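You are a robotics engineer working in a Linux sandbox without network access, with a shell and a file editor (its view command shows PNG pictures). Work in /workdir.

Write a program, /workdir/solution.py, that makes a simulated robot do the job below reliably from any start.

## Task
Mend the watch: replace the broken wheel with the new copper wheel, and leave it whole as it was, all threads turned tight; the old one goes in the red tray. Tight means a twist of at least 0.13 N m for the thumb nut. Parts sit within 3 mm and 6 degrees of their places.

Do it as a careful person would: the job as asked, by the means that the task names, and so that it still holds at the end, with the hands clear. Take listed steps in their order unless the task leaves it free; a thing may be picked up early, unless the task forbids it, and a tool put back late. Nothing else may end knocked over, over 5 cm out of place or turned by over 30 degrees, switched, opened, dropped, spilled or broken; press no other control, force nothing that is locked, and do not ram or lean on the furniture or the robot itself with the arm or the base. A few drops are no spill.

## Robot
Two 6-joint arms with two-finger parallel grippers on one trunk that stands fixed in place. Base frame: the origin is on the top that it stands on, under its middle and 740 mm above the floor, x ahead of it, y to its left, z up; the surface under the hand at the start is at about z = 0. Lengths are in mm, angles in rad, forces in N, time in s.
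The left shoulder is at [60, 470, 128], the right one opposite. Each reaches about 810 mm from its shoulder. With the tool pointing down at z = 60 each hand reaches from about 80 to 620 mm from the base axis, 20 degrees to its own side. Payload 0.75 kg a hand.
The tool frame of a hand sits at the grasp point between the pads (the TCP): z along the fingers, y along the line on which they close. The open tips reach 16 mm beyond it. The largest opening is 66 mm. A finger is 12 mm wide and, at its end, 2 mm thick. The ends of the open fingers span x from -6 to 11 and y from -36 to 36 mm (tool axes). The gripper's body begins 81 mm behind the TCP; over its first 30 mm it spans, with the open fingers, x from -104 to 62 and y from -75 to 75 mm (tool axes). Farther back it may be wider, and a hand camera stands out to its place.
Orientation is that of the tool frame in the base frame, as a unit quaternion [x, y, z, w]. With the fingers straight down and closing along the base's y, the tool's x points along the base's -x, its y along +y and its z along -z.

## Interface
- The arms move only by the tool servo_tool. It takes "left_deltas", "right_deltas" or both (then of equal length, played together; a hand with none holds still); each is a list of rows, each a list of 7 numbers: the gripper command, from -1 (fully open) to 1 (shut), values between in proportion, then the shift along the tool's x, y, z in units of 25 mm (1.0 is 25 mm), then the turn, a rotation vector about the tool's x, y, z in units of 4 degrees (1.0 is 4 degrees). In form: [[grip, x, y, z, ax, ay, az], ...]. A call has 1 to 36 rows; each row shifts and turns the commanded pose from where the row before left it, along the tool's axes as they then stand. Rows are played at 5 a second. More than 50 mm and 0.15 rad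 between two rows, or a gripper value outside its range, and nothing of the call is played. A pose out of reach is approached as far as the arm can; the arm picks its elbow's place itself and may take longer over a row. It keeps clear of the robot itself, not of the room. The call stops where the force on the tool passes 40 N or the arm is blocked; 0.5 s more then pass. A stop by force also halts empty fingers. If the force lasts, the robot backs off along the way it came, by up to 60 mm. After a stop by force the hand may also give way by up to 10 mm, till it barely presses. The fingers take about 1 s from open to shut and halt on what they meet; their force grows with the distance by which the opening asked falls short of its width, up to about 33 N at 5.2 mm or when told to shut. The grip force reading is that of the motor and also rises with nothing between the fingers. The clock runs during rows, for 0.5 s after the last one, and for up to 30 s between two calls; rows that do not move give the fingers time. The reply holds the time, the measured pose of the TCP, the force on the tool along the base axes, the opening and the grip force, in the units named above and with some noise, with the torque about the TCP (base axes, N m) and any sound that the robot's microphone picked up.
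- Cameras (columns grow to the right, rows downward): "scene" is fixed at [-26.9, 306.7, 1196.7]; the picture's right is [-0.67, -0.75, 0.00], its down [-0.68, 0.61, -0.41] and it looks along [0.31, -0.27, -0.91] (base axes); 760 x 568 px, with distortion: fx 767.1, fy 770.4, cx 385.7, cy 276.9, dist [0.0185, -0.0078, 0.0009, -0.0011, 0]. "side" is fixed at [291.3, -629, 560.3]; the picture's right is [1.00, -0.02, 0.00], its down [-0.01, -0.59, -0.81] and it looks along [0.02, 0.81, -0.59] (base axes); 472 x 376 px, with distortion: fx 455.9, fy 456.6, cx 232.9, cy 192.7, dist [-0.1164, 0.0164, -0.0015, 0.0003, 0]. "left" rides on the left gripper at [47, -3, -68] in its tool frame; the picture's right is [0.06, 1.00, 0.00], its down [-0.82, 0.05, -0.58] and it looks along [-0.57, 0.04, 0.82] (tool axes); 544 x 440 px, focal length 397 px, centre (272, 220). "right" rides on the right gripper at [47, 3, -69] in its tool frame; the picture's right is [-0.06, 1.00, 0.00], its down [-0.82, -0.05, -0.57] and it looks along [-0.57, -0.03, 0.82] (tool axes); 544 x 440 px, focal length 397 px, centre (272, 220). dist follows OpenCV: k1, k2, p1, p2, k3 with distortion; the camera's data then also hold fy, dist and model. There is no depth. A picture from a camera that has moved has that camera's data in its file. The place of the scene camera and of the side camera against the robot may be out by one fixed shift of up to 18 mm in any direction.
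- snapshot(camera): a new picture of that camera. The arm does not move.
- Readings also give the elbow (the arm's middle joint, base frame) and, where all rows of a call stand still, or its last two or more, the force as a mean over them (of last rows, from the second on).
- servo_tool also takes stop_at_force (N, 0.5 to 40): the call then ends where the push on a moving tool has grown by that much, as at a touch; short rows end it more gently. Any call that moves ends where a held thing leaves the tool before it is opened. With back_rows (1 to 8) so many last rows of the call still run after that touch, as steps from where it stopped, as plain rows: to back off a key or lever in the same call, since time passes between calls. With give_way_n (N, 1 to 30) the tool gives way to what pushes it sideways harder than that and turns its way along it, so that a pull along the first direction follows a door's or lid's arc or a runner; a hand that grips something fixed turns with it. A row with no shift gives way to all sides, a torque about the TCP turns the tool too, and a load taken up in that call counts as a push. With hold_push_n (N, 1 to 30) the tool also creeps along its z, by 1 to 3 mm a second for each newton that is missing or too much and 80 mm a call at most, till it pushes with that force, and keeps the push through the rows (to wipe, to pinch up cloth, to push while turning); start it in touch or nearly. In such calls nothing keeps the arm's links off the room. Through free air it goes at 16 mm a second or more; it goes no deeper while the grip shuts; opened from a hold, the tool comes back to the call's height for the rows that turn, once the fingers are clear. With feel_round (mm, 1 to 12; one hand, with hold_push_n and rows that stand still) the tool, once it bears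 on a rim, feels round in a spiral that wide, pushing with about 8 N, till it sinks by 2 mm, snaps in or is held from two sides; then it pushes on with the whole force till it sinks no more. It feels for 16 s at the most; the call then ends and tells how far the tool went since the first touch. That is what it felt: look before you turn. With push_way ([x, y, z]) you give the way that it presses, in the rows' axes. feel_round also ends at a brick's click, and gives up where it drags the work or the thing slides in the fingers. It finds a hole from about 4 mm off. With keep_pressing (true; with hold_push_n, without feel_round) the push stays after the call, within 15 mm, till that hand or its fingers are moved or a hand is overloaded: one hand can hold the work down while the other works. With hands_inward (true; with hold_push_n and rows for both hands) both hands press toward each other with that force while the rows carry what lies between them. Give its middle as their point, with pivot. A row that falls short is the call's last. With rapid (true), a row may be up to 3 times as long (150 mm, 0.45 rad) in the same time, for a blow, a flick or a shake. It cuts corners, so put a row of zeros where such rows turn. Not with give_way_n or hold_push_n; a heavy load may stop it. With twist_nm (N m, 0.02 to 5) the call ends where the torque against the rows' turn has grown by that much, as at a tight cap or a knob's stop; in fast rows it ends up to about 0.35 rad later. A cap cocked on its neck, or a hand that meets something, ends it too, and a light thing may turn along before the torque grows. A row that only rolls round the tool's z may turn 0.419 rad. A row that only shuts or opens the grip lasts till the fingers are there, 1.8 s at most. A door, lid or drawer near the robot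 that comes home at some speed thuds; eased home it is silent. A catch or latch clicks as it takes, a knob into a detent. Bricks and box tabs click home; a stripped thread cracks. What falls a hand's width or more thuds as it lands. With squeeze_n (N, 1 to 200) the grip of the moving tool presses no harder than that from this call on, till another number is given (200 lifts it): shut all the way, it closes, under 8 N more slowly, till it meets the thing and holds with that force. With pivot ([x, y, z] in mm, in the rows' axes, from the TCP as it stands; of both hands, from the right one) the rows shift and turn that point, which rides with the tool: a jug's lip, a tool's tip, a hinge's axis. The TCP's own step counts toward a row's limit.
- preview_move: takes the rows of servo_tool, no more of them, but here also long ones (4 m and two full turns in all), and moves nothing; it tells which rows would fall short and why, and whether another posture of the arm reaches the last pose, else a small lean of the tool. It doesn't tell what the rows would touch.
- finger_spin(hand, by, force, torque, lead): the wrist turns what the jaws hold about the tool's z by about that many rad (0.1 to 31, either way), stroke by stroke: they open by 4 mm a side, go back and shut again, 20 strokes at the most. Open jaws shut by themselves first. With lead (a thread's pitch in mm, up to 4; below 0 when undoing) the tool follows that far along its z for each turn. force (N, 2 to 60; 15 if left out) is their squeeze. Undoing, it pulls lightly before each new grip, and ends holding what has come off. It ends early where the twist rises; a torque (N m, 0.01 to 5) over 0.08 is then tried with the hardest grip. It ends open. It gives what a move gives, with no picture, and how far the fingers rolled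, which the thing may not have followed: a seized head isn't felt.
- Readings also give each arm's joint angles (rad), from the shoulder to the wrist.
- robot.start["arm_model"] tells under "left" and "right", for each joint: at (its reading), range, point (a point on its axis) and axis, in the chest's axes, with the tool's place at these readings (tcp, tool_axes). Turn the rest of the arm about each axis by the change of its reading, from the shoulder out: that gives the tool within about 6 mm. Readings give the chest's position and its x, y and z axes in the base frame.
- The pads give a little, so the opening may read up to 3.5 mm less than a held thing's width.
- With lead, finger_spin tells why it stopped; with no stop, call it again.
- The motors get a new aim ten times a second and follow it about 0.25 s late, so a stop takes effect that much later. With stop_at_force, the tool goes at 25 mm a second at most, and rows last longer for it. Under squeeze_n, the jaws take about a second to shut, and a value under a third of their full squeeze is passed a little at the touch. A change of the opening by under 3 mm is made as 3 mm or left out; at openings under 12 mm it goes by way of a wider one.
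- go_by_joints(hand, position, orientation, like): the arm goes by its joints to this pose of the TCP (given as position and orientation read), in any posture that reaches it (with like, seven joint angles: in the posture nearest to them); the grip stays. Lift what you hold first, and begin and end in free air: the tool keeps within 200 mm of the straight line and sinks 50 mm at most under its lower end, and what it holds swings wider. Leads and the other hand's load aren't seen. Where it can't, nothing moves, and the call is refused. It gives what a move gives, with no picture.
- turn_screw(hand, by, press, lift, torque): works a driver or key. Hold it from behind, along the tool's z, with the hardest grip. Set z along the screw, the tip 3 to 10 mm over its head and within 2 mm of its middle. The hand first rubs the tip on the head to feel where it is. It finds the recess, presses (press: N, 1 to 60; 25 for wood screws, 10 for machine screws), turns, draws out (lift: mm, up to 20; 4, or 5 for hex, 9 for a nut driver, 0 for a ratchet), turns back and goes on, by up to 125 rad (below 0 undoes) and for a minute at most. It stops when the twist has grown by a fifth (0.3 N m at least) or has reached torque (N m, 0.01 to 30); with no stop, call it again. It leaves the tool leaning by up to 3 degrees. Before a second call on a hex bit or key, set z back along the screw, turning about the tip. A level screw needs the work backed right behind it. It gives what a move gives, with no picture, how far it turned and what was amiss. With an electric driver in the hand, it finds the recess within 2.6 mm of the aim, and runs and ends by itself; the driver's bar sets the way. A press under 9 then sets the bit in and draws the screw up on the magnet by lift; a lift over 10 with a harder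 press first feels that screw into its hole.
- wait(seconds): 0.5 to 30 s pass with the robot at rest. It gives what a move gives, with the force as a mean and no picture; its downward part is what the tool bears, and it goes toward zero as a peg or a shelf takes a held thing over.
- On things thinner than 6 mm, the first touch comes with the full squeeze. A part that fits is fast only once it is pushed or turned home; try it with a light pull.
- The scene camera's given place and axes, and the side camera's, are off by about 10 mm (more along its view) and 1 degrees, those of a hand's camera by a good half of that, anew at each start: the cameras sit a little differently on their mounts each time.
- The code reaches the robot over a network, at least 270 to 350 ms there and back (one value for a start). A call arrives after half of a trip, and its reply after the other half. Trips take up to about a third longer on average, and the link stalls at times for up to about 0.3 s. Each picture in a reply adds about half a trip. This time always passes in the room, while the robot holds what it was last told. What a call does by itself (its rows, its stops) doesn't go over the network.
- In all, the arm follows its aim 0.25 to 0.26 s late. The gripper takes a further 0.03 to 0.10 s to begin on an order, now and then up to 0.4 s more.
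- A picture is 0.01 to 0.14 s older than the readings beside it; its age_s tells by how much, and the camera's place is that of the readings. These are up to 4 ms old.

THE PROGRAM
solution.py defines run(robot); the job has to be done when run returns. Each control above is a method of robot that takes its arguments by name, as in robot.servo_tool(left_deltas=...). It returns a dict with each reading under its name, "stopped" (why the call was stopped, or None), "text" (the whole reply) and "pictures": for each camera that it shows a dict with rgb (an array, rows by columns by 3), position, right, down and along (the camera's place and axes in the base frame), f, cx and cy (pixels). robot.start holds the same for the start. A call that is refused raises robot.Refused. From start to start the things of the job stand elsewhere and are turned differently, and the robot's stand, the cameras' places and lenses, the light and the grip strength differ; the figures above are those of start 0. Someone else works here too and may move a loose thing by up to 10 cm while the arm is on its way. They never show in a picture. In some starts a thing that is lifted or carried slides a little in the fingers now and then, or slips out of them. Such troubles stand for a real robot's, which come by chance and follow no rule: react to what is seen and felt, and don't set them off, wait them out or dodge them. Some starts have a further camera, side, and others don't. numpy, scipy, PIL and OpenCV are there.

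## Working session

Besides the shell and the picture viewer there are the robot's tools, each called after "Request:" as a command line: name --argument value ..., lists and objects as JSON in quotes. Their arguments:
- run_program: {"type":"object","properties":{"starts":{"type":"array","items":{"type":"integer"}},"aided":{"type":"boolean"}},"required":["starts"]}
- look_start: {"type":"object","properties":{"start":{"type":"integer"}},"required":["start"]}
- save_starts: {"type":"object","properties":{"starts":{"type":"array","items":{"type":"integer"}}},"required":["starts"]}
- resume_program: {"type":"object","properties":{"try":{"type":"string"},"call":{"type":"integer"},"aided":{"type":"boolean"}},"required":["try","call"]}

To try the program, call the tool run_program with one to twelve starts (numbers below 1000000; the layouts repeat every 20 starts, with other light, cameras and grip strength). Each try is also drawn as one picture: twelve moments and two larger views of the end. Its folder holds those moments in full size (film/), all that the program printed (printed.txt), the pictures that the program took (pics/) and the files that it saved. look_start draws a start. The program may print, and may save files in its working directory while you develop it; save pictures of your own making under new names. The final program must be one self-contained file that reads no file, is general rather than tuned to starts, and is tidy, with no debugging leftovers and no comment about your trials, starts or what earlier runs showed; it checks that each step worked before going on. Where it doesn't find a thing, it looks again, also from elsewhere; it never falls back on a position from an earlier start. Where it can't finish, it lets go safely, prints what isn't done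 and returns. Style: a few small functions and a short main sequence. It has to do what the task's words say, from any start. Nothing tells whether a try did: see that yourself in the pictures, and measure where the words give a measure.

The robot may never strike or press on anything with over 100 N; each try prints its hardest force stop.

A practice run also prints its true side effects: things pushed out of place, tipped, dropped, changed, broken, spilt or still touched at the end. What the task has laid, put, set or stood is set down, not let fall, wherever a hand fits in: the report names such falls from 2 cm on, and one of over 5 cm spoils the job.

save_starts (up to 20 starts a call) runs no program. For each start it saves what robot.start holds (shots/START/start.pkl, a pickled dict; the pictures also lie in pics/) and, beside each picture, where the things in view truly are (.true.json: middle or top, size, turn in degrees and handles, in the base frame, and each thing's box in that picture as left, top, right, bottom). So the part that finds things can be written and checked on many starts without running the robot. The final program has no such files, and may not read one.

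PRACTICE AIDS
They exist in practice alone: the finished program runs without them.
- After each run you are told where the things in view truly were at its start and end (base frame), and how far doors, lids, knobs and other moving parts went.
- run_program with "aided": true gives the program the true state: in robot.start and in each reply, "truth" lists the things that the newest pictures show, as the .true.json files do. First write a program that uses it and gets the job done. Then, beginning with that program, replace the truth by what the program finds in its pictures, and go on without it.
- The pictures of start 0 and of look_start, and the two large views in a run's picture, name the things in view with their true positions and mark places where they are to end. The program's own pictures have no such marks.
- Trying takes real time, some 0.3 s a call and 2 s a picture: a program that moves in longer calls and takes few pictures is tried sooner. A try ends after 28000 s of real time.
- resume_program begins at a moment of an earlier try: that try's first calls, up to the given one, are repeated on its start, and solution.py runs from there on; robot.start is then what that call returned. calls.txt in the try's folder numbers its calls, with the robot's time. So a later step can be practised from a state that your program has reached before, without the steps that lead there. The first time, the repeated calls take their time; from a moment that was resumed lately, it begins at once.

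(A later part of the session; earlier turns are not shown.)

Request:
run_program --starts '[0,1,2,4,6,7,9,13]' --aided true

```text
start 0: the program ran to its end; ended at 711 s after 274 calls; force stops 0; side effects: none; picture: runs/020_start0/film.png
truly, at the start (base frame, mm): brass centre wheel middle [318.0, 60.0, 27.0], turned -90.0 degrees; copper wheel middle [145.0, -134.0, 9.0], turned -156.0 degrees; small steel wheel middle [298.0, 25.0, 21.0], turned 71.0 degrees; dial ring middle [318.0, 60.0, 36.0], turned -90.0 degrees; short hour hand middle [309.0, 44.0, 46.0], turned 150.0 degrees; long minute hand middle [343.0, 60.0, 56.0], turned -90.0 degrees; thumb nut middle [354.0, -2.0, 45.0], turned -90.0 degrees; thumb nut middle [354.0, 122.0, 45.0], turned -90.0 degrees; thumb nut middle [246.0, 60.0, 45.0], turned -90.0 degrees; centre cap middle [318.0, 60.0, 68.0], turned -90.0 degrees; broken wheel middle [307.0, 103.0, 21.0], turned -66.0 degrees; watch scrap top [321.0, -151.0, 4.0], turned 2.0 degrees; watch case middle [358.0, 60.0, 38.0], turned -90.0 degrees; red tray middle [321.0, -151.0, 10.0], turned 2.0 degrees; leaflet middle [621.0, 91.0, 133.0], turned -87.0 degrees; green plug middle [407.0, 518.0, 6.0], turned -90.0 degrees
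truly, at the end (base frame, mm): brass centre wheel middle [316.0, 60.0, 27.0], turned -90.0 degrees; copper wheel middle [145.0, -134.0, 9.0], turned -156.0 degrees; small steel wheel middle [296.0, 26.0, 21.0], turned 71.0 degrees; dial ring middle [317.0, 60.0, 36.0], turned -90.0 degrees; short hour hand middle [166.0, 140.0, 5.0], turned -120.0 degrees; long minute hand middle [162.0, -10.0, 5.0], turned -89.0 degrees; thumb nut middle [352.0, -3.0, 45.0], turned 115.0 degrees; thumb nut middle [353.0, 122.0, 45.0], turned -90.0 degrees; thumb nut middle [245.0, 61.0, 45.0], turned -90.0 degrees; centre cap middle [219.0, 205.0, 6.0], turned -90.0 degrees; broken wheel middle [305.0, 103.0, 21.0], turned -66.0 degrees; watch scrap top [321.0, -151.0, 4.0], turned 2.0 degrees; watch case middle [356.0, 60.0, 38.0], turned -90.0 degrees; red tray middle [321.0, -151.0, 10.0], turned 2.0 degrees; green lead middle [286.0, 540.0, 2.0]; green plug middle [407.0, 518.0, 6.0], turned -90.0 degrees
Trouble: the fingers missed the thumb nut
Trouble: the fingers missed the thumb nut
Trouble: the fingers missed the thumb nut
Trouble: the fingers missed the thumb nut
Trouble: the fingers missed the thumb nut
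Not done: screw on thumb nut
Not done: put on hour hand
Not done: put on minute hand
Not done: put on cap
Not done: withdraw

start 1: the program ran to its end; ended at 677 s after 260 calls; force stops 0; side effects: none; picture: runs/020_start1/film.png
truly, at the start (base frame, mm): brass centre wheel middle [318.0, -40.0, 27.0], turned -90.0 degrees; copper wheel middle [295.0, -345.0, 9.0], turned -26.0 degrees; small steel wheel middle [298.0, -75.0, 21.0], turned 71.0 degrees; dial ring middle [318.0, -40.0, 36.0], turned -90.0 degrees; short hour hand middle [309.0, -56.0, 46.0], turned 150.0 degrees; long minute hand middle [343.0, -40.0, 56.0], turned -90.0 degrees; thumb nut middle [354.0, -102.0, 45.0], turned -90.0 degrees; thumb nut middle [354.0, 22.0, 45.0], turned -90.0 degrees; thumb nut middle [246.0, -40.0, 45.0], turned -90.0 degrees; centre cap middle [318.0, -40.0, 68.0], turned -90.0 degrees; broken wheel middle [307.0, 3.0, 21.0], turned -66.0 degrees; watch scrap top [342.0, -245.0, 4.0], turned 4.0 degrees; watch case middle [358.0, -40.0, 38.0], turned -90.0 degrees; red tray middle [342.0, -245.0, 10.0], turned 4.0 degrees; leaflet middle [615.0, -65.0, 133.0], turned -88.0 degrees; green plug middle [407.0, 418.0, 6.0], turned -90.0 degrees
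truly, at the end (base frame, mm): brass centre wheel middle [317.0, -39.0, 27.0], turned -91.0 degrees; copper wheel middle [295.0, -345.0, 9.0], turned -26.0 degrees; small steel wheel middle [297.0, -74.0, 21.0], turned 70.0 degrees; dial ring middle [317.0, -39.0, 36.0], turned -91.0 degrees; short hour hand middle [242.0, -215.0, 5.0], turned -120.0 degrees; long minute hand middle [162.0, -77.0, 5.0], turned -91.0 degrees; thumb nut middle [352.0, -102.0, 45.0], turned 163.0 degrees; thumb nut middle [354.0, 23.0, 45.0], turned -91.0 degrees; thumb nut middle [245.0, -38.0, 45.0], turned -91.0 degrees; centre cap middle [170.0, 61.0, 6.0], turned -90.0 degrees; broken wheel middle [306.0, 3.0, 21.0], turned -67.0 degrees; watch scrap top [342.0, -245.0, 4.0], turned 4.0 degrees; watch case middle [357.0, -40.0, 38.0], turned -91.0 degrees; red tray middle [342.0, -245.0, 10.0], turned 4.0 degrees; green lead middle [286.0, 440.0, 2.0]; green lead middle [286.0, 525.0, 2.0]
Trouble: the fingers missed the thumb nut
Trouble: the fingers missed the thumb nut
Trouble: the fingers missed the thumb nut
Trouble: the fingers missed the thumb nut
Trouble: the fingers missed the thumb nut
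Not done: screw on thumb nut
Not done: put on hour hand
Not done: put on minute hand
Not done: put on cap
Not done: withdraw

start 2: the program ran to its end; ended at 712 s after 275 calls; force stops 0; side effects: none; picture: runs/020_start2/film.png
truly, at the start (base frame, mm): brass centre wheel middle [368.0, 10.0, 27.0], turned -90.0 degrees; copper wheel middle [278.0, -196.0, 9.0], turned 112.0 degrees; small steel wheel middle [348.0, -25.0, 21.0], turned 71.0 degrees; dial ring middle [368.0, 10.0, 36.0], turned -90.0 degrees; short hour hand middle [359.0, -6.0, 46.0], turned 150.0 degrees; long minute hand middle [393.0, 10.0, 56.0], turned -90.0 degrees; thumb nut middle [404.0, -52.0, 45.0], turned -90.0 degrees; thumb nut middle [404.0, 73.0, 45.0], turned -90.0 degrees; thumb nut middle [296.0, 10.0, 45.0], turned -90.0 degrees; centre cap middle [368.0, 10.0, 68.0], turned -90.0 degrees; broken wheel middle [357.0, 53.0, 21.0], turned -66.0 degrees; watch scrap top [437.0, -167.0, 4.0], turned 30.0 degrees; red tray middle [437.0, -167.0, 10.0], turned 30.0 degrees; watch case middle [408.0, 10.0, 38.0], turned -90.0 degrees; leaflet middle [656.0, -17.0, 133.0], turned -89.0 degrees; green plug middle [457.0, 468.0, 6.0], turned -90.0 degrees
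truly, at the end (base frame, mm): brass centre wheel middle [367.0, 10.0, 27.0], turned -90.0 degrees; copper wheel middle [278.0, -196.0, 9.0], turned 112.0 degrees; small steel wheel middle [347.0, -24.0, 21.0], turned 71.0 degrees; dial ring middle [367.0, 10.0, 36.0], turned -90.0 degrees; short hour hand middle [218.0, 120.0, 5.0], turned -119.0 degrees; long minute hand middle [212.0, -40.0, 5.0], turned -115.0 degrees; thumb nut middle [402.0, -53.0, 45.0], turned 153.0 degrees; thumb nut middle [403.0, 72.0, 45.0], turned -90.0 degrees; thumb nut middle [295.0, 11.0, 45.0], turned -90.0 degrees; centre cap middle [268.0, 158.0, 6.0], turned -115.0 degrees; broken wheel middle [356.0, 52.0, 21.0], turned -66.0 degrees; watch scrap top [437.0, -167.0, 4.0], turned 30.0 degrees; watch case middle [406.0, 10.0, 38.0], turned -90.0 degrees; red tray middle [437.0, -167.0, 10.0], turned 30.0 degrees; green lead middle [336.0, 490.0, 2.0]; leaflet middle [656.0, -17.0, 133.0], turned -89.0 degrees
Trouble: the fingers missed the thumb nut
Trouble: the fingers missed the thumb nut
Trouble: the fingers missed the thumb nut
Trouble: the fingers missed the thumb nut
Trouble: the fingers missed the thumb nut
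Not done: screw on thumb nut
Not done: put on hour hand
Not done: put on minute hand
Not done: put on cap
Not done: withdraw

start 4: the program ran to its end; ended at 991 s after 370 calls; force stops 1, the hardest at 42 N; side effects: none; picture: runs/020_start4/film.png
truly, at the start (base frame, mm): brass centre wheel middle [368.0, 60.0, 27.0], turned -90.0 degrees; copper wheel middle [270.0, -157.0, 9.0], turned -91.0 degrees; small steel wheel middle [348.0, 25.0, 21.0], turned 71.0 degrees; dial ring middle [368.0, 60.0, 36.0], turned -90.0 degrees; short hour hand middle [359.0, 44.0, 46.0], turned 150.0 degrees; long minute hand middle [393.0, 60.0, 56.0], turned -90.0 degrees; thumb nut middle [404.0, -2.0, 45.0], turned -90.0 degrees; thumb nut middle [404.0, 123.0, 45.0], turned -90.0 degrees; thumb nut middle [296.0, 60.0, 45.0], turned -90.0 degrees; centre cap middle [368.0, 60.0, 68.0], turned -90.0 degrees; broken wheel middle [357.0, 103.0, 21.0], turned -66.0 degrees; watch scrap top [404.0, -121.0, 4.0], turned 68.0 degrees; red tray middle [404.0, -121.0, 10.0], turned 68.0 degrees; watch case middle [408.0, 60.0, 38.0], turned -90.0 degrees; leaflet middle [670.0, 55.0, 133.0], turned -93.0 degrees
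truly, at the end (base frame, mm): brass centre wheel middle [368.0, 59.0, 27.0], turned -90.0 degrees; copper wheel middle [270.0, -157.0, 9.0], turned -91.0 degrees; small steel wheel middle [348.0, 24.0, 21.0], turned 71.0 degrees; dial ring middle [368.0, 59.0, 36.0], turned -90.0 degrees; short hour hand middle [216.0, 124.0, 5.0], turned -119.0 degrees; long minute hand middle [213.0, -27.0, 5.0], turned -91.0 degrees; thumb nut middle [404.0, -3.0, 45.0], turned 5.0 degrees; thumb nut middle [404.0, 121.0, 45.0], turned -90.0 degrees; thumb nut middle [296.0, 58.0, 45.0], turned -90.0 degrees; centre cap middle [268.0, 207.0, 6.0], turned -90.0 degrees; broken wheel middle [356.0, 101.0, 21.0], turned -66.0 degrees; watch scrap top [404.0, -121.0, 4.0], turned 68.0 degrees; watch case middle [408.0, 59.0, 38.0], turned -90.0 degrees; red tray middle [404.0, -121.0, 10.0], turned 68.0 degrees; leaflet middle [670.0, 55.0, 133.0], turned -93.0 degrees
Trouble: the fingers missed the thumb nut
Trouble: the fingers missed the thumb nut
Trouble: the fingers missed the thumb nut
Trouble: the fingers missed the thumb nut
Trouble: the fingers missed the thumb nut
Not done: screw on thumb nut
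Not done: put on hour hand
Not done: put on minute hand
Not done: put on cap
Not done: withdraw

start 6: the program ran to its end; ended at 1206 s after 446 calls; force stops 1, the hardest at 51 N; side effects: none; picture: runs/020_start6/film.png
truly, at the start (base frame, mm): brass centre wheel middle [368.0, 60.0, 27.0], turned -90.0 degrees; copper wheel middle [331.0, -104.0, 9.0], turned -159.0 degrees; small steel wheel middle [348.0, 25.0, 21.0], turned 71.0 degrees; dial ring middle [368.0, 60.0, 36.0], turned -90.0 degrees; short hour hand middle [359.0, 44.0, 46.0], turned 150.0 degrees; long minute hand middle [393.0, 60.0, 56.0], turned -90.0 degrees; thumb nut middle [404.0, -2.0, 45.0], turned -90.0 degrees; thumb nut middle [404.0, 122.0, 45.0], turned -90.0 degrees; thumb nut middle [296.0, 60.0, 45.0], turned -90.0 degrees; centre cap middle [368.0, 60.0, 68.0], turned -90.0 degrees; broken wheel middle [357.0, 103.0, 21.0], turned -66.0 degrees; watch scrap top [455.0, -103.0, 4.0], turned 171.0 degrees; watch case middle [408.0, 60.0, 38.0], turned -90.0 degrees; red tray middle [455.0, -103.0, 10.0], turned 171.0 degrees; leaflet middle [654.0, 1.0, 133.0], turned -89.0 degrees; green lead middle [336.0, 540.0, 2.0]
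truly, at the end (base frame, mm): brass centre wheel middle [369.0, 60.0, 27.0], turned -90.0 degrees; copper wheel middle [331.0, -104.0, 9.0], turned -159.0 degrees; small steel wheel middle [349.0, 25.0, 21.0], turned 72.0 degrees; dial ring middle [369.0, 60.0, 36.0], turned -90.0 degrees; short hour hand middle [215.0, -30.0, 5.0], turned -120.0 degrees; long minute hand middle [214.0, 140.0, 5.0], turned -90.0 degrees; thumb nut middle [405.0, -3.0, 45.0], turned -117.0 degrees; thumb nut middle [405.0, 122.0, 45.0], turned -90.0 degrees; thumb nut middle [297.0, 60.0, 45.0], turned -90.0 degrees; centre cap middle [270.0, 207.0, 6.0], turned -90.0 degrees; broken wheel middle [357.0, 102.0, 21.0], turned -65.0 degrees; watch scrap top [455.0, -103.0, 4.0], turned 171.0 degrees; watch case middle [409.0, 60.0, 38.0], turned -90.0 degrees; red tray middle [455.0, -103.0, 10.0], turned 171.0 degrees; leaflet middle [654.0, 1.0, 133.0], turned -89.0 degrees
Trouble: the fingers missed the thumb nut
Trouble: the fingers missed the thumb nut
Trouble: the fingers missed the thumb nut
Trouble: the fingers missed the thumb nut
Trouble: the fingers missed the thumb nut
Not done: screw on thumb nut
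Not done: put on hour hand
Not done: put on minute hand
Not done: put on cap
Not done: withdraw

start 7: the program ran to its end; ended at 683 s after 269 calls; force stops 0; side effects: none; picture: runs/020_start7/film.png
truly, at the start (base frame, mm): brass centre wheel middle [318.0, 60.0, 27.0], turned -90.0 degrees; copper wheel middle [171.0, -212.0, 9.0], turned 27.0 degrees; small steel wheel middle [298.0, 25.0, 21.0], turned 71.0 degrees; dial ring middle [318.0, 60.0, 36.0], turned -90.0 degrees; short hour hand middle [309.0, 44.0, 46.0], turned 150.0 degrees; long minute hand middle [343.0, 60.0, 56.0], turned -90.0 degrees; thumb nut middle [354.0, -2.0, 45.0], turned -90.0 degrees; thumb nut middle [354.0, 122.0, 45.0], turned -90.0 degrees; thumb nut middle [246.0, 60.0, 45.0], turned -90.0 degrees; centre cap middle [318.0, 60.0, 68.0], turned -90.0 degrees; broken wheel middle [307.0, 103.0, 21.0], turned -66.0 degrees; watch scrap top [281.0, -163.0, 4.0], turned -133.0 degrees; red tray middle [281.0, -163.0, 10.0], turned -133.0 degrees; watch case middle [358.0, 60.0, 38.0], turned -90.0 degrees; leaflet middle [607.0, 108.0, 133.0], turned -88.0 degrees; green plug middle [407.0, 518.0, 6.0], turned -90.0 degrees
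truly, at the end (base frame, mm): brass centre wheel middle [319.0, 60.0, 27.0], turned -90.0 degrees; copper wheel middle [171.0, -212.0, 9.0], turned 27.0 degrees; small steel wheel middle [299.0, 25.0, 21.0], turned 72.0 degrees; dial ring middle [319.0, 60.0, 36.0], turned -90.0 degrees; short hour hand middle [167.0, 136.0, 5.0], turned -119.0 degrees; long minute hand middle [161.0, -12.0, 5.0], turned -90.0 degrees; thumb nut middle [355.0, -2.0, 45.0], turned 128.0 degrees; thumb nut middle [355.0, 123.0, 45.0], turned -90.0 degrees; thumb nut middle [247.0, 60.0, 45.0], turned -90.0 degrees; centre cap middle [219.0, 207.0, 6.0], turned -89.0 degrees; broken wheel middle [307.0, 103.0, 21.0], turned -65.0 degrees; watch scrap top [281.0, -163.0, 4.0], turned -133.0 degrees; watch case middle [359.0, 60.0, 38.0], turned -90.0 degrees; red tray middle [281.0, -163.0, 10.0], turned -133.0 degrees; green plug middle [407.0, 518.0, 6.0], turned -90.0 degrees; green lead middle [286.0, 540.0, 2.0]
Trouble: the fingers missed the thumb nut
Trouble: the fingers missed the thumb nut
Trouble: the fingers missed the thumb nut
Trouble: the fingers missed the thumb nut
Trouble: the fingers missed the thumb nut
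Not done: screw on thumb nut
Not done: put on hour hand
Not done: put on minute hand
Not done: put on cap
Not done: withdraw

start 9: the program ran to its end; ended at 687 s after 264 calls; force stops 0; side effects: none; picture: runs/020_start9/film.png
truly, at the start (base frame, mm): brass centre wheel middle [318.0, -40.0, 27.0], turned -90.0 degrees; copper wheel middle [167.0, -148.0, 9.0], turned -21.0 degrees; small steel wheel middle [298.0, -75.0, 21.0], turned 71.0 degrees; dial ring middle [318.0, -40.0, 36.0], turned -90.0 degrees; short hour hand middle [309.0, -56.0, 46.0], turned 150.0 degrees; long minute hand middle [343.0, -40.0, 56.0], turned -90.0 degrees; thumb nut middle [354.0, -102.0, 45.0], turned -90.0 degrees; thumb nut middle [354.0, 22.0, 45.0], turned -90.0 degrees; thumb nut middle [246.0, -40.0, 45.0], turned -90.0 degrees; centre cap middle [318.0, -40.0, 68.0], turned -90.0 degrees; broken wheel middle [307.0, 3.0, 21.0], turned -66.0 degrees; watch scrap top [322.0, -250.0, 4.0], turned 95.0 degrees; watch case middle [358.0, -40.0, 38.0], turned -90.0 degrees; red tray middle [322.0, -250.0, 10.0], turned 95.0 degrees; leaflet middle [611.0, -71.0, 133.0], turned -93.0 degrees; green plug middle [407.0, 418.0, 6.0], turned -90.0 degrees
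truly, at the end (base frame, mm): brass centre wheel middle [319.0, -40.0, 27.0], turned -89.0 degrees; copper wheel middle [167.0, -148.0, 9.0], turned -21.0 degrees; small steel wheel middle [300.0, -75.0, 21.0], turned 72.0 degrees; dial ring middle [319.0, -40.0, 36.0], turned -89.0 degrees; short hour hand middle [166.0, -79.0, 5.0], turned -120.0 degrees; long minute hand middle [218.0, -233.0, 5.0], turned -90.0 degrees; thumb nut middle [356.0, -102.0, 45.0], turned 102.0 degrees; thumb nut middle [355.0, 23.0, 45.0], turned -89.0 degrees; thumb nut middle [247.0, -41.0, 45.0], turned -89.0 degrees; centre cap middle [396.0, -187.0, 6.0], turned -90.0 degrees; broken wheel middle [307.0, 3.0, 21.0], turned -65.0 degrees; watch scrap top [322.0, -250.0, 4.0], turned 95.0 degrees; watch case middle [359.0, -40.0, 38.0], turned -89.0 degrees; red tray middle [322.0, -250.0, 10.0], turned 95.0 degrees; green lead middle [286.0, 440.0, 2.0]; green lead middle [286.0, 525.0, 2.0]
Trouble: the fingers missed the thumb nut
Trouble: the fingers missed the thumb nut
Trouble: the fingers missed the thumb nut
Trouble: the fingers missed the thumb nut
Trouble: the fingers missed the thumb nut
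Not done: screw on thumb nut
Not done: put on hour hand
Not done: put on minute hand
Not done: put on cap
Not done: withdraw

start 13: the program ran to its end; ended at 668 s after 262 calls; force stops 0; side effects: none; picture: runs/020_start13/film.png
truly, at the start (base frame, mm): brass centre wheel middle [318.0, 60.0, 27.0], turned -90.0 degrees; copper wheel middle [332.0, -76.0, 9.0], turned -5.0 degrees; small steel wheel middle [298.0, 25.0, 21.0], turned 71.0 degrees; dial ring middle [318.0, 60.0, 36.0], turned -90.0 degrees; short hour hand middle [309.0, 44.0, 46.0], turned 150.0 degrees; long minute hand middle [343.0, 60.0, 56.0], turned -90.0 degrees; thumb nut middle [354.0, -2.0, 45.0], turned -90.0 degrees; thumb nut middle [354.0, 122.0, 45.0], turned -90.0 degrees; thumb nut middle [246.0, 60.0, 45.0], turned -90.0 degrees; centre cap middle [318.0, 60.0, 68.0], turned -90.0 degrees; broken wheel middle [307.0, 103.0, 21.0], turned -66.0 degrees; watch scrap top [278.0, -206.0, 4.0], turned -70.0 degrees; red tray middle [278.0, -206.0, 10.0], turned -70.0 degrees; watch case middle [358.0, 60.0, 38.0], turned -90.0 degrees; leaflet middle [609.0, 74.0, 133.0], turned -88.0 degrees; green lead middle [286.0, 540.0, 2.0]
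truly, at the end (base frame, mm): brass centre wheel middle [318.0, 61.0, 27.0], turned -90.0 degrees; copper wheel middle [332.0, -76.0, 9.0], turned -5.0 degrees; small steel wheel middle [298.0, 27.0, 21.0], turned 71.0 degrees; dial ring middle [318.0, 61.0, 36.0], turned -90.0 degrees; short hour hand middle [166.0, 138.0, 5.0], turned -120.0 degrees; long minute hand middle [161.0, -11.0, 5.0], turned -91.0 degrees; thumb nut middle [354.0, -1.0, 45.0], turned 140.0 degrees; thumb nut middle [354.0, 124.0, 45.0], turned -90.0 degrees; thumb nut middle [246.0, 62.0, 45.0], turned -90.0 degrees; centre cap middle [217.0, 208.0, 6.0], turned -90.0 degrees; broken wheel middle [306.0, 104.0, 21.0], turned -66.0 degrees; watch scrap top [278.0, -206.0, 4.0], turned -70.0 degrees; watch case middle [358.0, 61.0, 38.0], turned -90.0 degrees; green lead middle [286.0, 540.0, 2.0]; red tray middle [278.0, -206.0, 10.0], turned -70.0 degrees; leaflet middle [609.0, 74.0, 133.0], turned -88.0 degrees
Trouble: the fingers missed the thumb nut
Trouble: the fingers missed the thumb nut
Trouble: the fingers missed the thumb nut
Trouble: the fingers missed the thumb nut
Trouble: the fingers missed the thumb nut
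Not done: screw on thumb nut
Not done: put on hour hand
Not done: put on minute hand
Not done: put on cap
Not done: withdraw
```

```bash
cd /workdir; cat > dev/f.sh <<'E'
#!/bin/bash
# f.sh RUN STEP  -> compact trace of one step
sed 's/  */ /g; s/\[ /[/g; s/; the commanded pose is now the measured one//; s/stopped in row/STOP/; s/ (\(left\|right\) hand)//; s/ | stopped.*//' /workdir/runs/$1/out.txt | awk -v s=$2 '/=== STEP/{on=($3==s)} on' | grep -v '> gauge\|anchor<\| PIC ' | cut -c1-${3:-160}
E
chmod +x dev/f.sh; dev/f.sh 020_start0 5 | sed -n '18,75p'
```

```text
 #148 r t337 go<rise [80.1 -149.7 89.2] y-0 l1.3 c [4. 3. -62.] F [1. 2. -4.] Tz -0.01 o 19.8 
 #149 r t340 go<travel [38. -65.3 106.3] y-60 l0.7 c [42. -82. 5.] F [-8. -13. -2.] Tz -0.02 o 19.4 
 #151 r t343 go<travel [37.6 -63.9 76.7] y-60 l0.8 c [1. 1. 36.] F [2. 5. 2.] Tz 0.0 o 19.4 
 #152 r t346 glide<insert [36.5 -63.5 63.8] y-60 l1.2 c [2. 1. 23.] F [-5. -6. -2.] Tz -0.01 o 19.4 
 = gauge True fits 11 best 0.67/50 held [1.9 0. 4. -1.3 -0.9 -127.8] at [35.5 -61.9 59.7] h68.1 l0.2
 sight True fits 1 best 0.91/98 moved [0.3 0.4 -0.1] [-0. -0. 0.]
 #154 r t350 glide<settle [36.7 -64. 63.7] y-60 l1.4 c [2. 2. 14.] F [-3. -4. -3.] Tz -0.04 o 19.4 
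 #155 r t353 glide<line_up [37.6 -65.1 55.1] y-60 l1.5 c [1. 3. 24.] F [6. 8. 0.] Tz -0.01 o 19.4 
 #156 r t356 glide<settle [36.9 -64. 61.2] y-60 l1.3 c [2. 2. 11.] F [7. 10. 1.] Tz 0.03 o 19.4 
 #157 r t359 glide<line_up [37.3 -64.2 60.5] y-60 l1.3 c [1. 2. 18.] F [-6. -8. -3.] Tz -0.02 o 19.4 
 lined up: miss [0.3 -0.3 3.5 -0. -0.1 -0.2] bias [-0.7 0.9] target [37. -63.9 57.1] sag [-0.7 21.4 9.5 -0.1 -2.3 0.5] fr [2.6 13.6 4.6 1.9 2. 3.3]
 > lower right 4.0
 #158 r t362 glide<lower [36.8 -62.9 49.8] y-59 l1.3 c [1. 2. 23.] F [-0. 1. 2.] Tz -0.01 o 19.4 
 = lower True 
 > release right
 #159 r t363 release<put_on [36.5 -63.4 50. ] y-60 l1.5 c [2. 3. 12.] F [-3. -5. -3.] Tz 0.0 o 19.4 
 #160 r t365 set_fingers<release [36.6 -63.4 50.2] y-59 l1.5 c [2. 3. 15.] F [-2. -3. -2.] Tz -0.01 o 33.4 
 #161 r t368 glide<release [37.1 -63.7 72.1] y-60 l1.4 c [2. 3. -7.] F [7. 10. 2.] Tz 0.02 o 33.4 
 > check right thumb nut 
 #162 r t369 go<travel [37.1 -63.5 66.1] y-60 l0.8 c [1. 2. 22.] F [10. 15. 1.] Tz 0.01 o 33.4 
 sight True fits 3 best 0.85/111 moved [0. -0.5 0.1] [-0. -0. -0.1]
 = check fits 4 best 0.85/111 [35.5 -62.1 46.2] h68.0 l0.1 TRUE [36. -63. 46.] h-105 tilt0
 > grasp right thumb nut
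 #164 r t373 glide<settle [36.8 -62.8 61. ] y-60 l0.1 c [2. -0. 28.] F [6. 9. 1.] Tz -0.02 o 33.4 
 #165 r t376 glide<settle [35.8 -62.5 50.3] y-60 l0.1 c [2. 2. 27.] F [-4. -4. -2.] Tz 0.0 o 33.4 
 #166 r t377 set_fingers<grasp [36.3 -62. 50.4] y-60 l0.1 c [1. 1. 15.] F [4. 7. 3.] Tz -0.03 o 19.4 
 > tighten right thumb nut
 #167 r t382 roll<regrip [36.5 -62. 52.9] y-128 l0.0 c [1. 1. 12.] F [-5. -8. -2.] Tz -0.05 o 33.4 
 #168 r t385 glide<settle [35.8 -62.8 47.7] y-128 l0.1 c [2. 3. 18.] F [8. 10. 1.] Tz -0.04 o 33.4 
 #169 r t390 roll<stroke [36.1 -63.8 47.2] y-106 l0.2 c [1. 3. 18.] F [1. 0. 0.] Tz 0.02 o 19.7 
 #170 r t394 roll<regrip [36. -64. 47.5] y-128 l0.2 c [1. 3. 12.] F [3. 5. -0.] Tz 0.05 o 33.7 
 #171 r t400 roll<stroke [36.5 -65. 46.7] y-106 l0.3 c [1. 3. 16.] F [1. 2. 2.] Tz 0.02 o 19.4 
 #172 r t405 roll<regrip [36.8 -65.4 48. ] y-129 l0.4 c [1. 4. 12.] F [-3. -5. -2.] Tz -0.01 o 33.4 
 #173 r t408 glide<settle [34.5 -63. 49. ] y-129 l0.2 c [3. 0. 14.] F [1. 0. -1.] Tz -0.02 o 33.4 
 #174 r t411 glide<settle [36.8 -63.6 46.9] y-129 l0.2 c [0. 3. 17.] F [5. 7. 0.] Tz 0.01 o 33.4 
 #175 r t415 roll<stroke [36.8 -64.2 46.2] y-105 l0.4 c [1. 3. 17.] F [1. 2. 0.] Tz -0.01 o 19.5 
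 #176 r t420 roll<regrip [36.9 -64.4 46.4] y-129 l0.5 c [2. 3. 12.] F [-4. -5. -1.] Tz -0.02 o 33.5 
 #177 r t425 roll<stroke [36.7 -64. 46.2] y-105 l0.7 c [2. 2. 16.] F [6. 7. 4.] Tz 0.03 o 19.8 
 #178 r t429 roll<regrip [36.9 -63.6 47.9] y-129 l0.7 c [2. 1. 10.] F [2. 2. 0.] Tz 0.02 o 33.8 
 #179 r t432 glide<settle [35.8 -63.7 48.1] y-129 l0.2 c [2. 2. 14.] F [1. 2. 1.] Tz 0.05 o 33.8 
 #180 r t435 glide<settle [34.5 -63.7 41.9] y-129 l0.4 c [2. 3. 19.] F [0. 2. -0.] Tz 0.06 o 33.8 
 #181 r t438 glide<settle [35.7 -62.6 46. ] y-129 l0.2 c [1. 2. 14.] F [-1. -2. -2.] Tz -0.04 o 33.8 
 #182 r t440 roll<stroke [36.3 -62.8 46.2] y-161 l0.5 c [1. 2. 15.] F [-2. -2. -0.] Tz -0.05 o 19.8 STOP 4: the torque grew by the amount asked
 #183 r t443 roll<regrip [36.1 -63.3 46.5] y64 l0.4 c [0. 1. -0.] F [-3. -4. -0.] Tz 0.01 o 33.8 
 #184 r t450 roll<tighten [36. -62.6 46.2] y12 l0.8 c [0. -0. 0.] F [2. 2. 4.] Tz 0.1 o 19.3 
 #185 r t454 roll<regrip [36.5 -62.3 46.3] y-128 l0.9 c [-0. -1. -4.] F [1. 3. 1.] Tz -0.01 o 33.3 
 #186 r t457 roll<stroke [37. -62.4 46.2] y-159 l1.1 c [-1. -0. 0.] F [2. 4. 1.] Tz -0.04 o 19.8 STOP 4: the torque grew by the amount asked
 #187 r t460 roll<regrip [36.7 -63.3 46.1] y64 l0.9 c [0. 1. 0.] F [-1. -4. -1.] Tz 0.02 o 33.8 
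 #188 r t467 roll<tighten [36.2 -62.8 45.9] y12 l1.1 c [1. 0. 0.] F [1. 2. 4.] Tz 0.07 o 19.4 
 #189 r t471 roll<regrip [36.5 -63.5 46.1] y-128 l1.0 c [0. 0. -4.] F [-4. -7. -1.] Tz -0.01 o 33.4 
 #190 r t477 roll<stroke [37. -63.5 45.1] y-105 l1.2 c [-1. 1. 1.] F [3. 2. 4.] Tz 0.03 o 19.5 
 #191 r t481 roll<regrip [37.6 -62.7 45.3] y-128 l1.4 c [-1. -1. -3.] F [2. 2. 0.] Tz -0.01 o 33.5 
 #192 r t483 roll<stroke [36.9 -62.3 45.2] y-177 l1.5 c [0. -1. -0.] F [3. 4. 2.] Tz 0.0 o 19.6 STOP 5: the torque grew by the amount asked
 #193 r t486 roll<regrip [36.8 -62.1 44.7] y64 l1.6 c [0. -0. 1.] F [1. 2. 0.] Tz 0.01 o 33.6 
 #194 r t494 roll<tighten [36.8 -62. 45.3] y12 l1.9 c [0. -0. -0.] F [-2. -2. 4.] Tz 0.04 o 19.6 
 #195 r t498 roll<regrip [35.8 -62.9 44. ] y-127 l1.5 c [1. 1. -3.] F [1. 2. 0.] Tz 0.03 o 33.6 
 #196 r t503 roll<stroke [38.4 -56.5 44.1] y-104 l3.2 c [-1. -5. 1.] F [6. 8. -0.] Tz 0.1 o 17.9 
 #197 r t507 roll<regrip [37.5 -57. 42.2] y-127 l3.1 c [-2. -5. -2.] F [-2. -4. -2.] Tz 0.01 o 33.9 
```

```bash
cd /workdir; wc src/*.py; cat src/d_arm.py
```

```text
   74   293  2241 src/a_geometry.py
  144   976  7335 src/b_pictures.py
   91   623  4510 src/c_shapes.py
  262  1579 13295 src/d_arm.py
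   84   553  4081 src/e_parts.py
  235  1492 11893 src/f_bench.py
  312  1571 13485 src/g_job.py
 1202  7087 56840 total
# ---------------------------------------------------------------- arms

class Trouble(Exception):
    """A step did not work."""


JOINTS = [0, 1, 3, 4, 5, 6]
LEVERS = np.array([500, 500, 400, 200, 200, 100.0])
FRICTION = np.array([3.5, 14, 5.4, 2, 2, 3.2]) * 1e-3
ROLL = 2.95      # rad that the wrist may roll either way
STRETCH = 603    # the farthest that the wrist gets from the shoulder
REACH = 560      # how far out the hand works with ease
OPEN = 66


class Arm:
    """One arm, steered in the frame of the watch.

    The joints' readings are off, so every sight of the watch refits their offsets and the arm's
    place. The joints also sag and stick, so fine moves lead them by as much, which is refitted too.
    """

    def __init__(self, robot, side):
        self.robot, self.side = robot, side
        model, chest = robot.start["arm_model"][side], np.array(robot.start["chest position"])
        self.signs = np.ones(6) if side == "left" else np.array([-1, 1, 1, -1, 1, -1])
        self.zero = np.array(model["at"])[JOINTS] * self.signs
        self.pivots = np.array(model["point"])[JOINTS] + chest
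        self.axes = np.array(model["axis"])[JOINTS] * self.signs[:, None]
        self.axes /= norm(self.axes, axis=1)[:, None]
        self.tool_at_zero = pose(model["tcp"] + chest, Rotation.from_matrix(np.transpose(model["tool_axes"])).as_matrix())
        self.home = pointing_down(self.pivots[0] * [1, 1, 0] + [260, 0, 190], 0)
        self.sag, self.friction = np.array([0, 20, 5.6, 0, 0, 0]) * 1e-3, FRICTION
        self.base, self.offsets = np.eye(4), np.zeros(6)
        self.doubt = spread([0.035] * 6, 0, 0, 2, 0.003, 0.003, 0, [0.008] * 3)
        self.load, self.held, self.width = None, None, OPEN
        self.note(robot.start)
        self.command, self.anchored = self.reading, False
        self.mount = inv(self.reading) @ camera_of(robot.start["pictures"][side])

    # -- kinematics

    def forward(self, joints, slopes=False):
        frame, axes, pivots = np.eye(4), [], []
        for axis, pivot, angle in zip(self.axes, self.pivots, joints - self.zero):
            axes.append(frame[:3, :3] @ axis)
            pivots.append(place(frame, pivot))
            turn = cv2.Rodrigues(axis * angle)[0]
            frame = frame @ pose(pivot - turn @ pivot, turn)
        frame = frame @ self.tool_at_zero
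        return (frame, np.hstack([np.cross(axes, frame[:3, 3] - pivots), axes]).T) if slopes else frame

    def inverse(self, goal, joints):
        """The joints for a pose, drawn in towards the shoulder if it is too far."""
        wrist = place(goal @ inv(self.tool_at_zero), self.pivots[4]) - self.pivots[1]
        excess = max(0, 1 - np.sqrt(STRETCH ** 2 - wrist[2] ** 2) / norm(wrist[:2]))
        goal = pose(-excess * wrist * [1, 1, 0]) @ goal
        for _ in range(40):
            frame, slopes = self.forward(joints, True)
            step = np.linalg.solve(slopes, gap(frame, goal))
            joints = joints + step * min(1.0, 0.3 / (abs(step).max() + 1e-12))
            joints[2] = max(joints[2], 0.3)
            if abs(step).max() < 1e-6:
                break
        return joints

    def joints_for(self, tool):
        """The readings at which the tool truly has this pose."""
        return self.inverse(inv(self.base) @ tool, self.joints + self.offsets) - self.offsets

    def lag(self, joints):
        """How far the joints sag and stick there. After a stop the robot makes up for the sag itself."""
        scale = np.ones(6)
        scale[1] = norm((self.forward(joints)[:3, 3] - self.pivots[0])[:2]) / 500
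        return scale * self.sag * self.anchored, scale * self.friction

    def holding(self, joints):
        """The commanded pose that holds these joints without pushing."""
        return self.forward(joints - self.lag(joints)[0])

    @property
    def tool(self):
        return self.base @ self.forward(self.joints + self.offsets)

    @property
    def tips(self):
        return place(self.tool, TIP * UP)

    @property
    def shoulder(self):
        return place(self.base, self.pivots[0]) * [1, 1, 0]

    def reach(self, points):
        return norm((points - self.shoulder)[..., :2], axis=-1)

    # -- readings and pictures

    def note(self, reply):
        """Take the readings; the tool's pose sharpens those of the joints."""
        self.reply, self.opening = reply, reply[self.side + "_opening"]
        self.reading = pose(reply[self.side + "_position"], Rotation.from_quat(reply[self.side + "_orientation"]).as_matrix())
        coarse = np.array(reply[self.side + "_joint angles"])[JOINTS] * self.signs
        frame, slopes = self.forward(coarse, True)
        weight = np.array([15, 15, 15, 1500, 1500, 1500.0])
        self.joints = coarse + np.linalg.lstsq(np.vstack([slopes * weight[:, None], 1500 * np.eye(6)]),
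                                               np.r_[gap(frame, self.reading) * weight, np.zeros(6)], rcond=None)[0]

    def look(self):
        view = View(self.robot.snapshot(camera=self.side)["pictures"][self.side], self.tool @ self.mount)
        for side in (1, -1):
            view.hide(place(self.tool, finger_hull(self.opening, side)))
        return view

    def find_mount(self):
        """Fix where the camera sits on the hand from the outline of the open fingers."""
        view = View(self.robot.snapshot(camera=self.side)["pictures"][self.side], self.mount)
        stages = staged(finger_edges(self.opening), 20, 12, 6, 3, 2)
        tips = best(fit(view, stages, pose((x, y, TIP + z)), spread([4] * 3, [0.007] * 3))
                    for x in (-7, 0, 7) for y in (-7, 0, 7) for z in (-8, 0, 8))
        if tips.share < 0.7:
            raise Trouble(f"the {self.side} camera does not show the fingers")
        self.mount = pose(TIP * UP) @ inv(tips.pose) @ self.mount

    def loosen(self, slack):
        """Allow for the watch having slid by about this much."""
        self.doubt = self.doubt + spread([0] * 6, slack, slack, 0, 0, 0, min(slack / 100, 0.05), [0] * 3)

    def corrected(self, change):
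        """Joint offsets, base and camera mount after this change of them."""
        about_tips = pose(TIP * UP, change[12:]) @ pose(-TIP * UP)
        return self.offsets + change[:6], pose(change[6:9], change[9:12]) @ self.base, about_tips @ self.mount

    def sight(self, view, stages, share, starts):
        """Find this share of the watch's edges in a view, and correct the arm by them (a Kalman filter)."""
        def apparent(change):
            offsets, base, mount = self.corrected(change)
            return gap(np.eye(4), view.camera @ inv(base @ self.forward(self.joints + offsets) @ mount))

        doubt = self.doubt + spread([0.001] * 6, 0.5, 0.5, 0.1, 0, 0, 0.002, [0] * 3)
        slope = np.array([apparent(1e-5 * axis) for axis in np.eye(15)]).T / 1e-5
        expected = slope @ doubt @ slope.T
        seen = best((fit(view, stages, np.eye(4), expected, start) for start in starts), share + 0.15)
        if seen.count < 50 or seen.share < share:
            return False
        gain, change = doubt @ slope.T @ inv(expected), np.zeros(15)
        self.doubt = doubt - gain @ (expected - seen.doubt) @ gain.T
        for _ in range(3):
            change += gain @ (gap(np.eye(4), seen.pose) - apparent(change))
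        self.offsets, self.base, self.mount = self.corrected(change)
        view.camera = self.tool @ self.mount
        return True

    # -- motion

    def play(self, commands, **options):
        """Send the commanded pose through these poses, one a row. Tells whether it ran to the end."""
        for first in range(0, len(commands), 36):
            path = [self.command] + commands[first:first + 36]
            steps = [gap(np.eye(4), inv(a) @ b) for a, b in zip(path, path[1:])]
            rows = [np.r_[1 - 2 * self.width / OPEN, step[:3] / 25, np.degrees(step[3:]) / 4].tolist() for step in steps]
            self.note(self.robot.servo_tool(**{self.side + "_deltas": rows}, **options))
            self.command, stopped = path[-1], self.reply["stopped"] or ""
            if stopped:
                self.command, self.anchored = self.forward(self.joints), False
            if self.load and ("left the tool" in stopped or self.opening < self.load.width - 5):
                part, self.load = self.load, None
                fallen = self.tool @ self.held
                part.pose = upright(fallen[:3, 3] * [1, 1, 0], heading(fallen))
                raise Trouble(f"the {part.name} slipped out of the fingers")
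            if stopped and "twist_nm" not in options:
                raise Trouble(f"the {self.side} arm was stopped: {stopped}")
            if stopped:
                return False
        return True

    def anchor(self):
        """Tell the arm its commanded pose outright: the sum of the rows drifts, and a stop loses it."""
        if not self.anchored:
            self.anchored = True
            self.command = self.holding(self.joints)
        self.note(self.robot.go_by_joints(hand=self.side, position=self.command[:3, 3].tolist(),
                                          orientation=Rotation.from_matrix(self.command[:3, :3]).as_quat().tolist(),
                                          like=self.reply[self.side + "_joint angles"]))

    def go(self, tool, stride=20.0):
        """Move straight to a pose, give or take some millimetres, rolling the way the wrist allows."""
        first, last = self.inverse(self.command, self.joints), self.joints_for(tool)
        unrolled = first[5] + last[0] - first[0]
        roll = np.clip(wrap(last[5], 2 * np.pi), -ROLL, ROLL) - unrolled
        step = gap(self.command, self.holding(np.r_[last[:5], unrolled]))
        rows = int(max(norm(step[:3]) / stride, (norm(step[3:]) + abs(roll)) / 0.13)) + 1
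        commands, joints = [], first
        for share in np.linspace(0, 1, rows + 1)[1:]:
            joints = self.inverse(nudged(self.command, step * share), joints)
            commands.append(self.forward(joints + [0, 0, 0, 0, 0, share * roll]))
        self.play(commands + commands[-1:])

    def rise(self, height):
        if self.tips[2] < height - 12:
            self.go(raised(self.tool, height - self.tips[2]))
        if not self.anchored:
            self.anchor()

    def travel(self, tool, height):
        """Go up to this height of the fingertips, across, and down to a pose."""
        drop, step = height - place(tool, TIP * UP)[2], gap(self.tool, tool)
        if norm(step[:2]) > 25 or norm(step[3:]) > 0.3:
            self.rise(height)
            self.go(raised(tool, max(drop, 0)), 30)
            self.anchor()
            if drop < 5:
                return
        self.go(tool, 30)

    def glide(self, tool, free=True):
        """Move straight and gently, leading each joint by its friction. Moves in free air refit the lead."""
        start, first, goal = self.tool, self.joints, self.joints_for(tool)
        step, (sag, friction) = gap(start, tool), self.lag(goal)
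        way = np.sign(goal - first) * (abs(goal - first) * LEVERS > 0.2)
        before, lead = self.inverse(self.command, first), way * friction
        aims = [before + share * (first + 0.75 * lead - sag - before) for share in (0.7, 1)]
        for share in np.sin(np.linspace(0, np.pi / 2, 7 + int(norm(step[:3]) / 6))[1:]):
            aims.append(self.joints_for(nudged(start, step * share)) + min(1, 0.75 + share / 2) * lead - sag)
        self.play([self.forward(aim) for aim in aims + [aims[-1], goal - sag]])
        if free and self.anchored:
            miss = abs(way) * np.clip(self.joints - goal, -0.012, 0.012)
            self.sag = self.sag + 0.3 * miss
            self.friction = np.clip(self.friction - 0.06 * way * miss, 0.5 * FRICTION, 1.6 * FRICTION)

    def settle(self, tool, level, upward, span=0):
        """Glide till the tool is within these tolerances, also at span from its axis."""
        for tries in range(7):
            miss, slack = gap(self.tool, tool), 1 + tries / 8
            high = abs(miss[2]) > upward * slack
            if np.hypot(norm(miss[:2]), span * miss[5]) < level * slack and not high:
                break
            self.glide(tool if high else raised(tool, -miss[2]))

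    def line_up(self, tool, span):
        """Come down to a pose till the drift of a descent is known. Gives the aim that cancels it."""
        aim = tool
        for tries in range(5):
            self.settle(raised(tool, 6), 0.6, 2.5, span)
            self.glide(aim, free=False)
            miss = gap(self.tool, tool) * [1, 1, 0, 0, 0, 1]
            aim = nudged(aim, 0.7 * miss)
            if np.hypot(norm(miss[:2]), span * miss[5]) < 0.6 + tries / 10:
                break
        return aim

    def roll(self, to, width, stride=0.41, shift=0.0, **options):
        """Set the fingers, stop pushing, shift upwards, and roll the wrist alone to this angle."""
        self.width, still = width, self.holding(self.joints)
        turn = to - self.joints[5]
        angles = np.linspace(0, turn, int(abs(turn) / stride) + 2)
        return self.play([self.command] + [raised(still, shift) @ pose(turn=-UP * angle) for angle in angles], **options)

    def set_fingers(self, width):
        self.width = min(width, OPEN)
        self.play([self.command])
```

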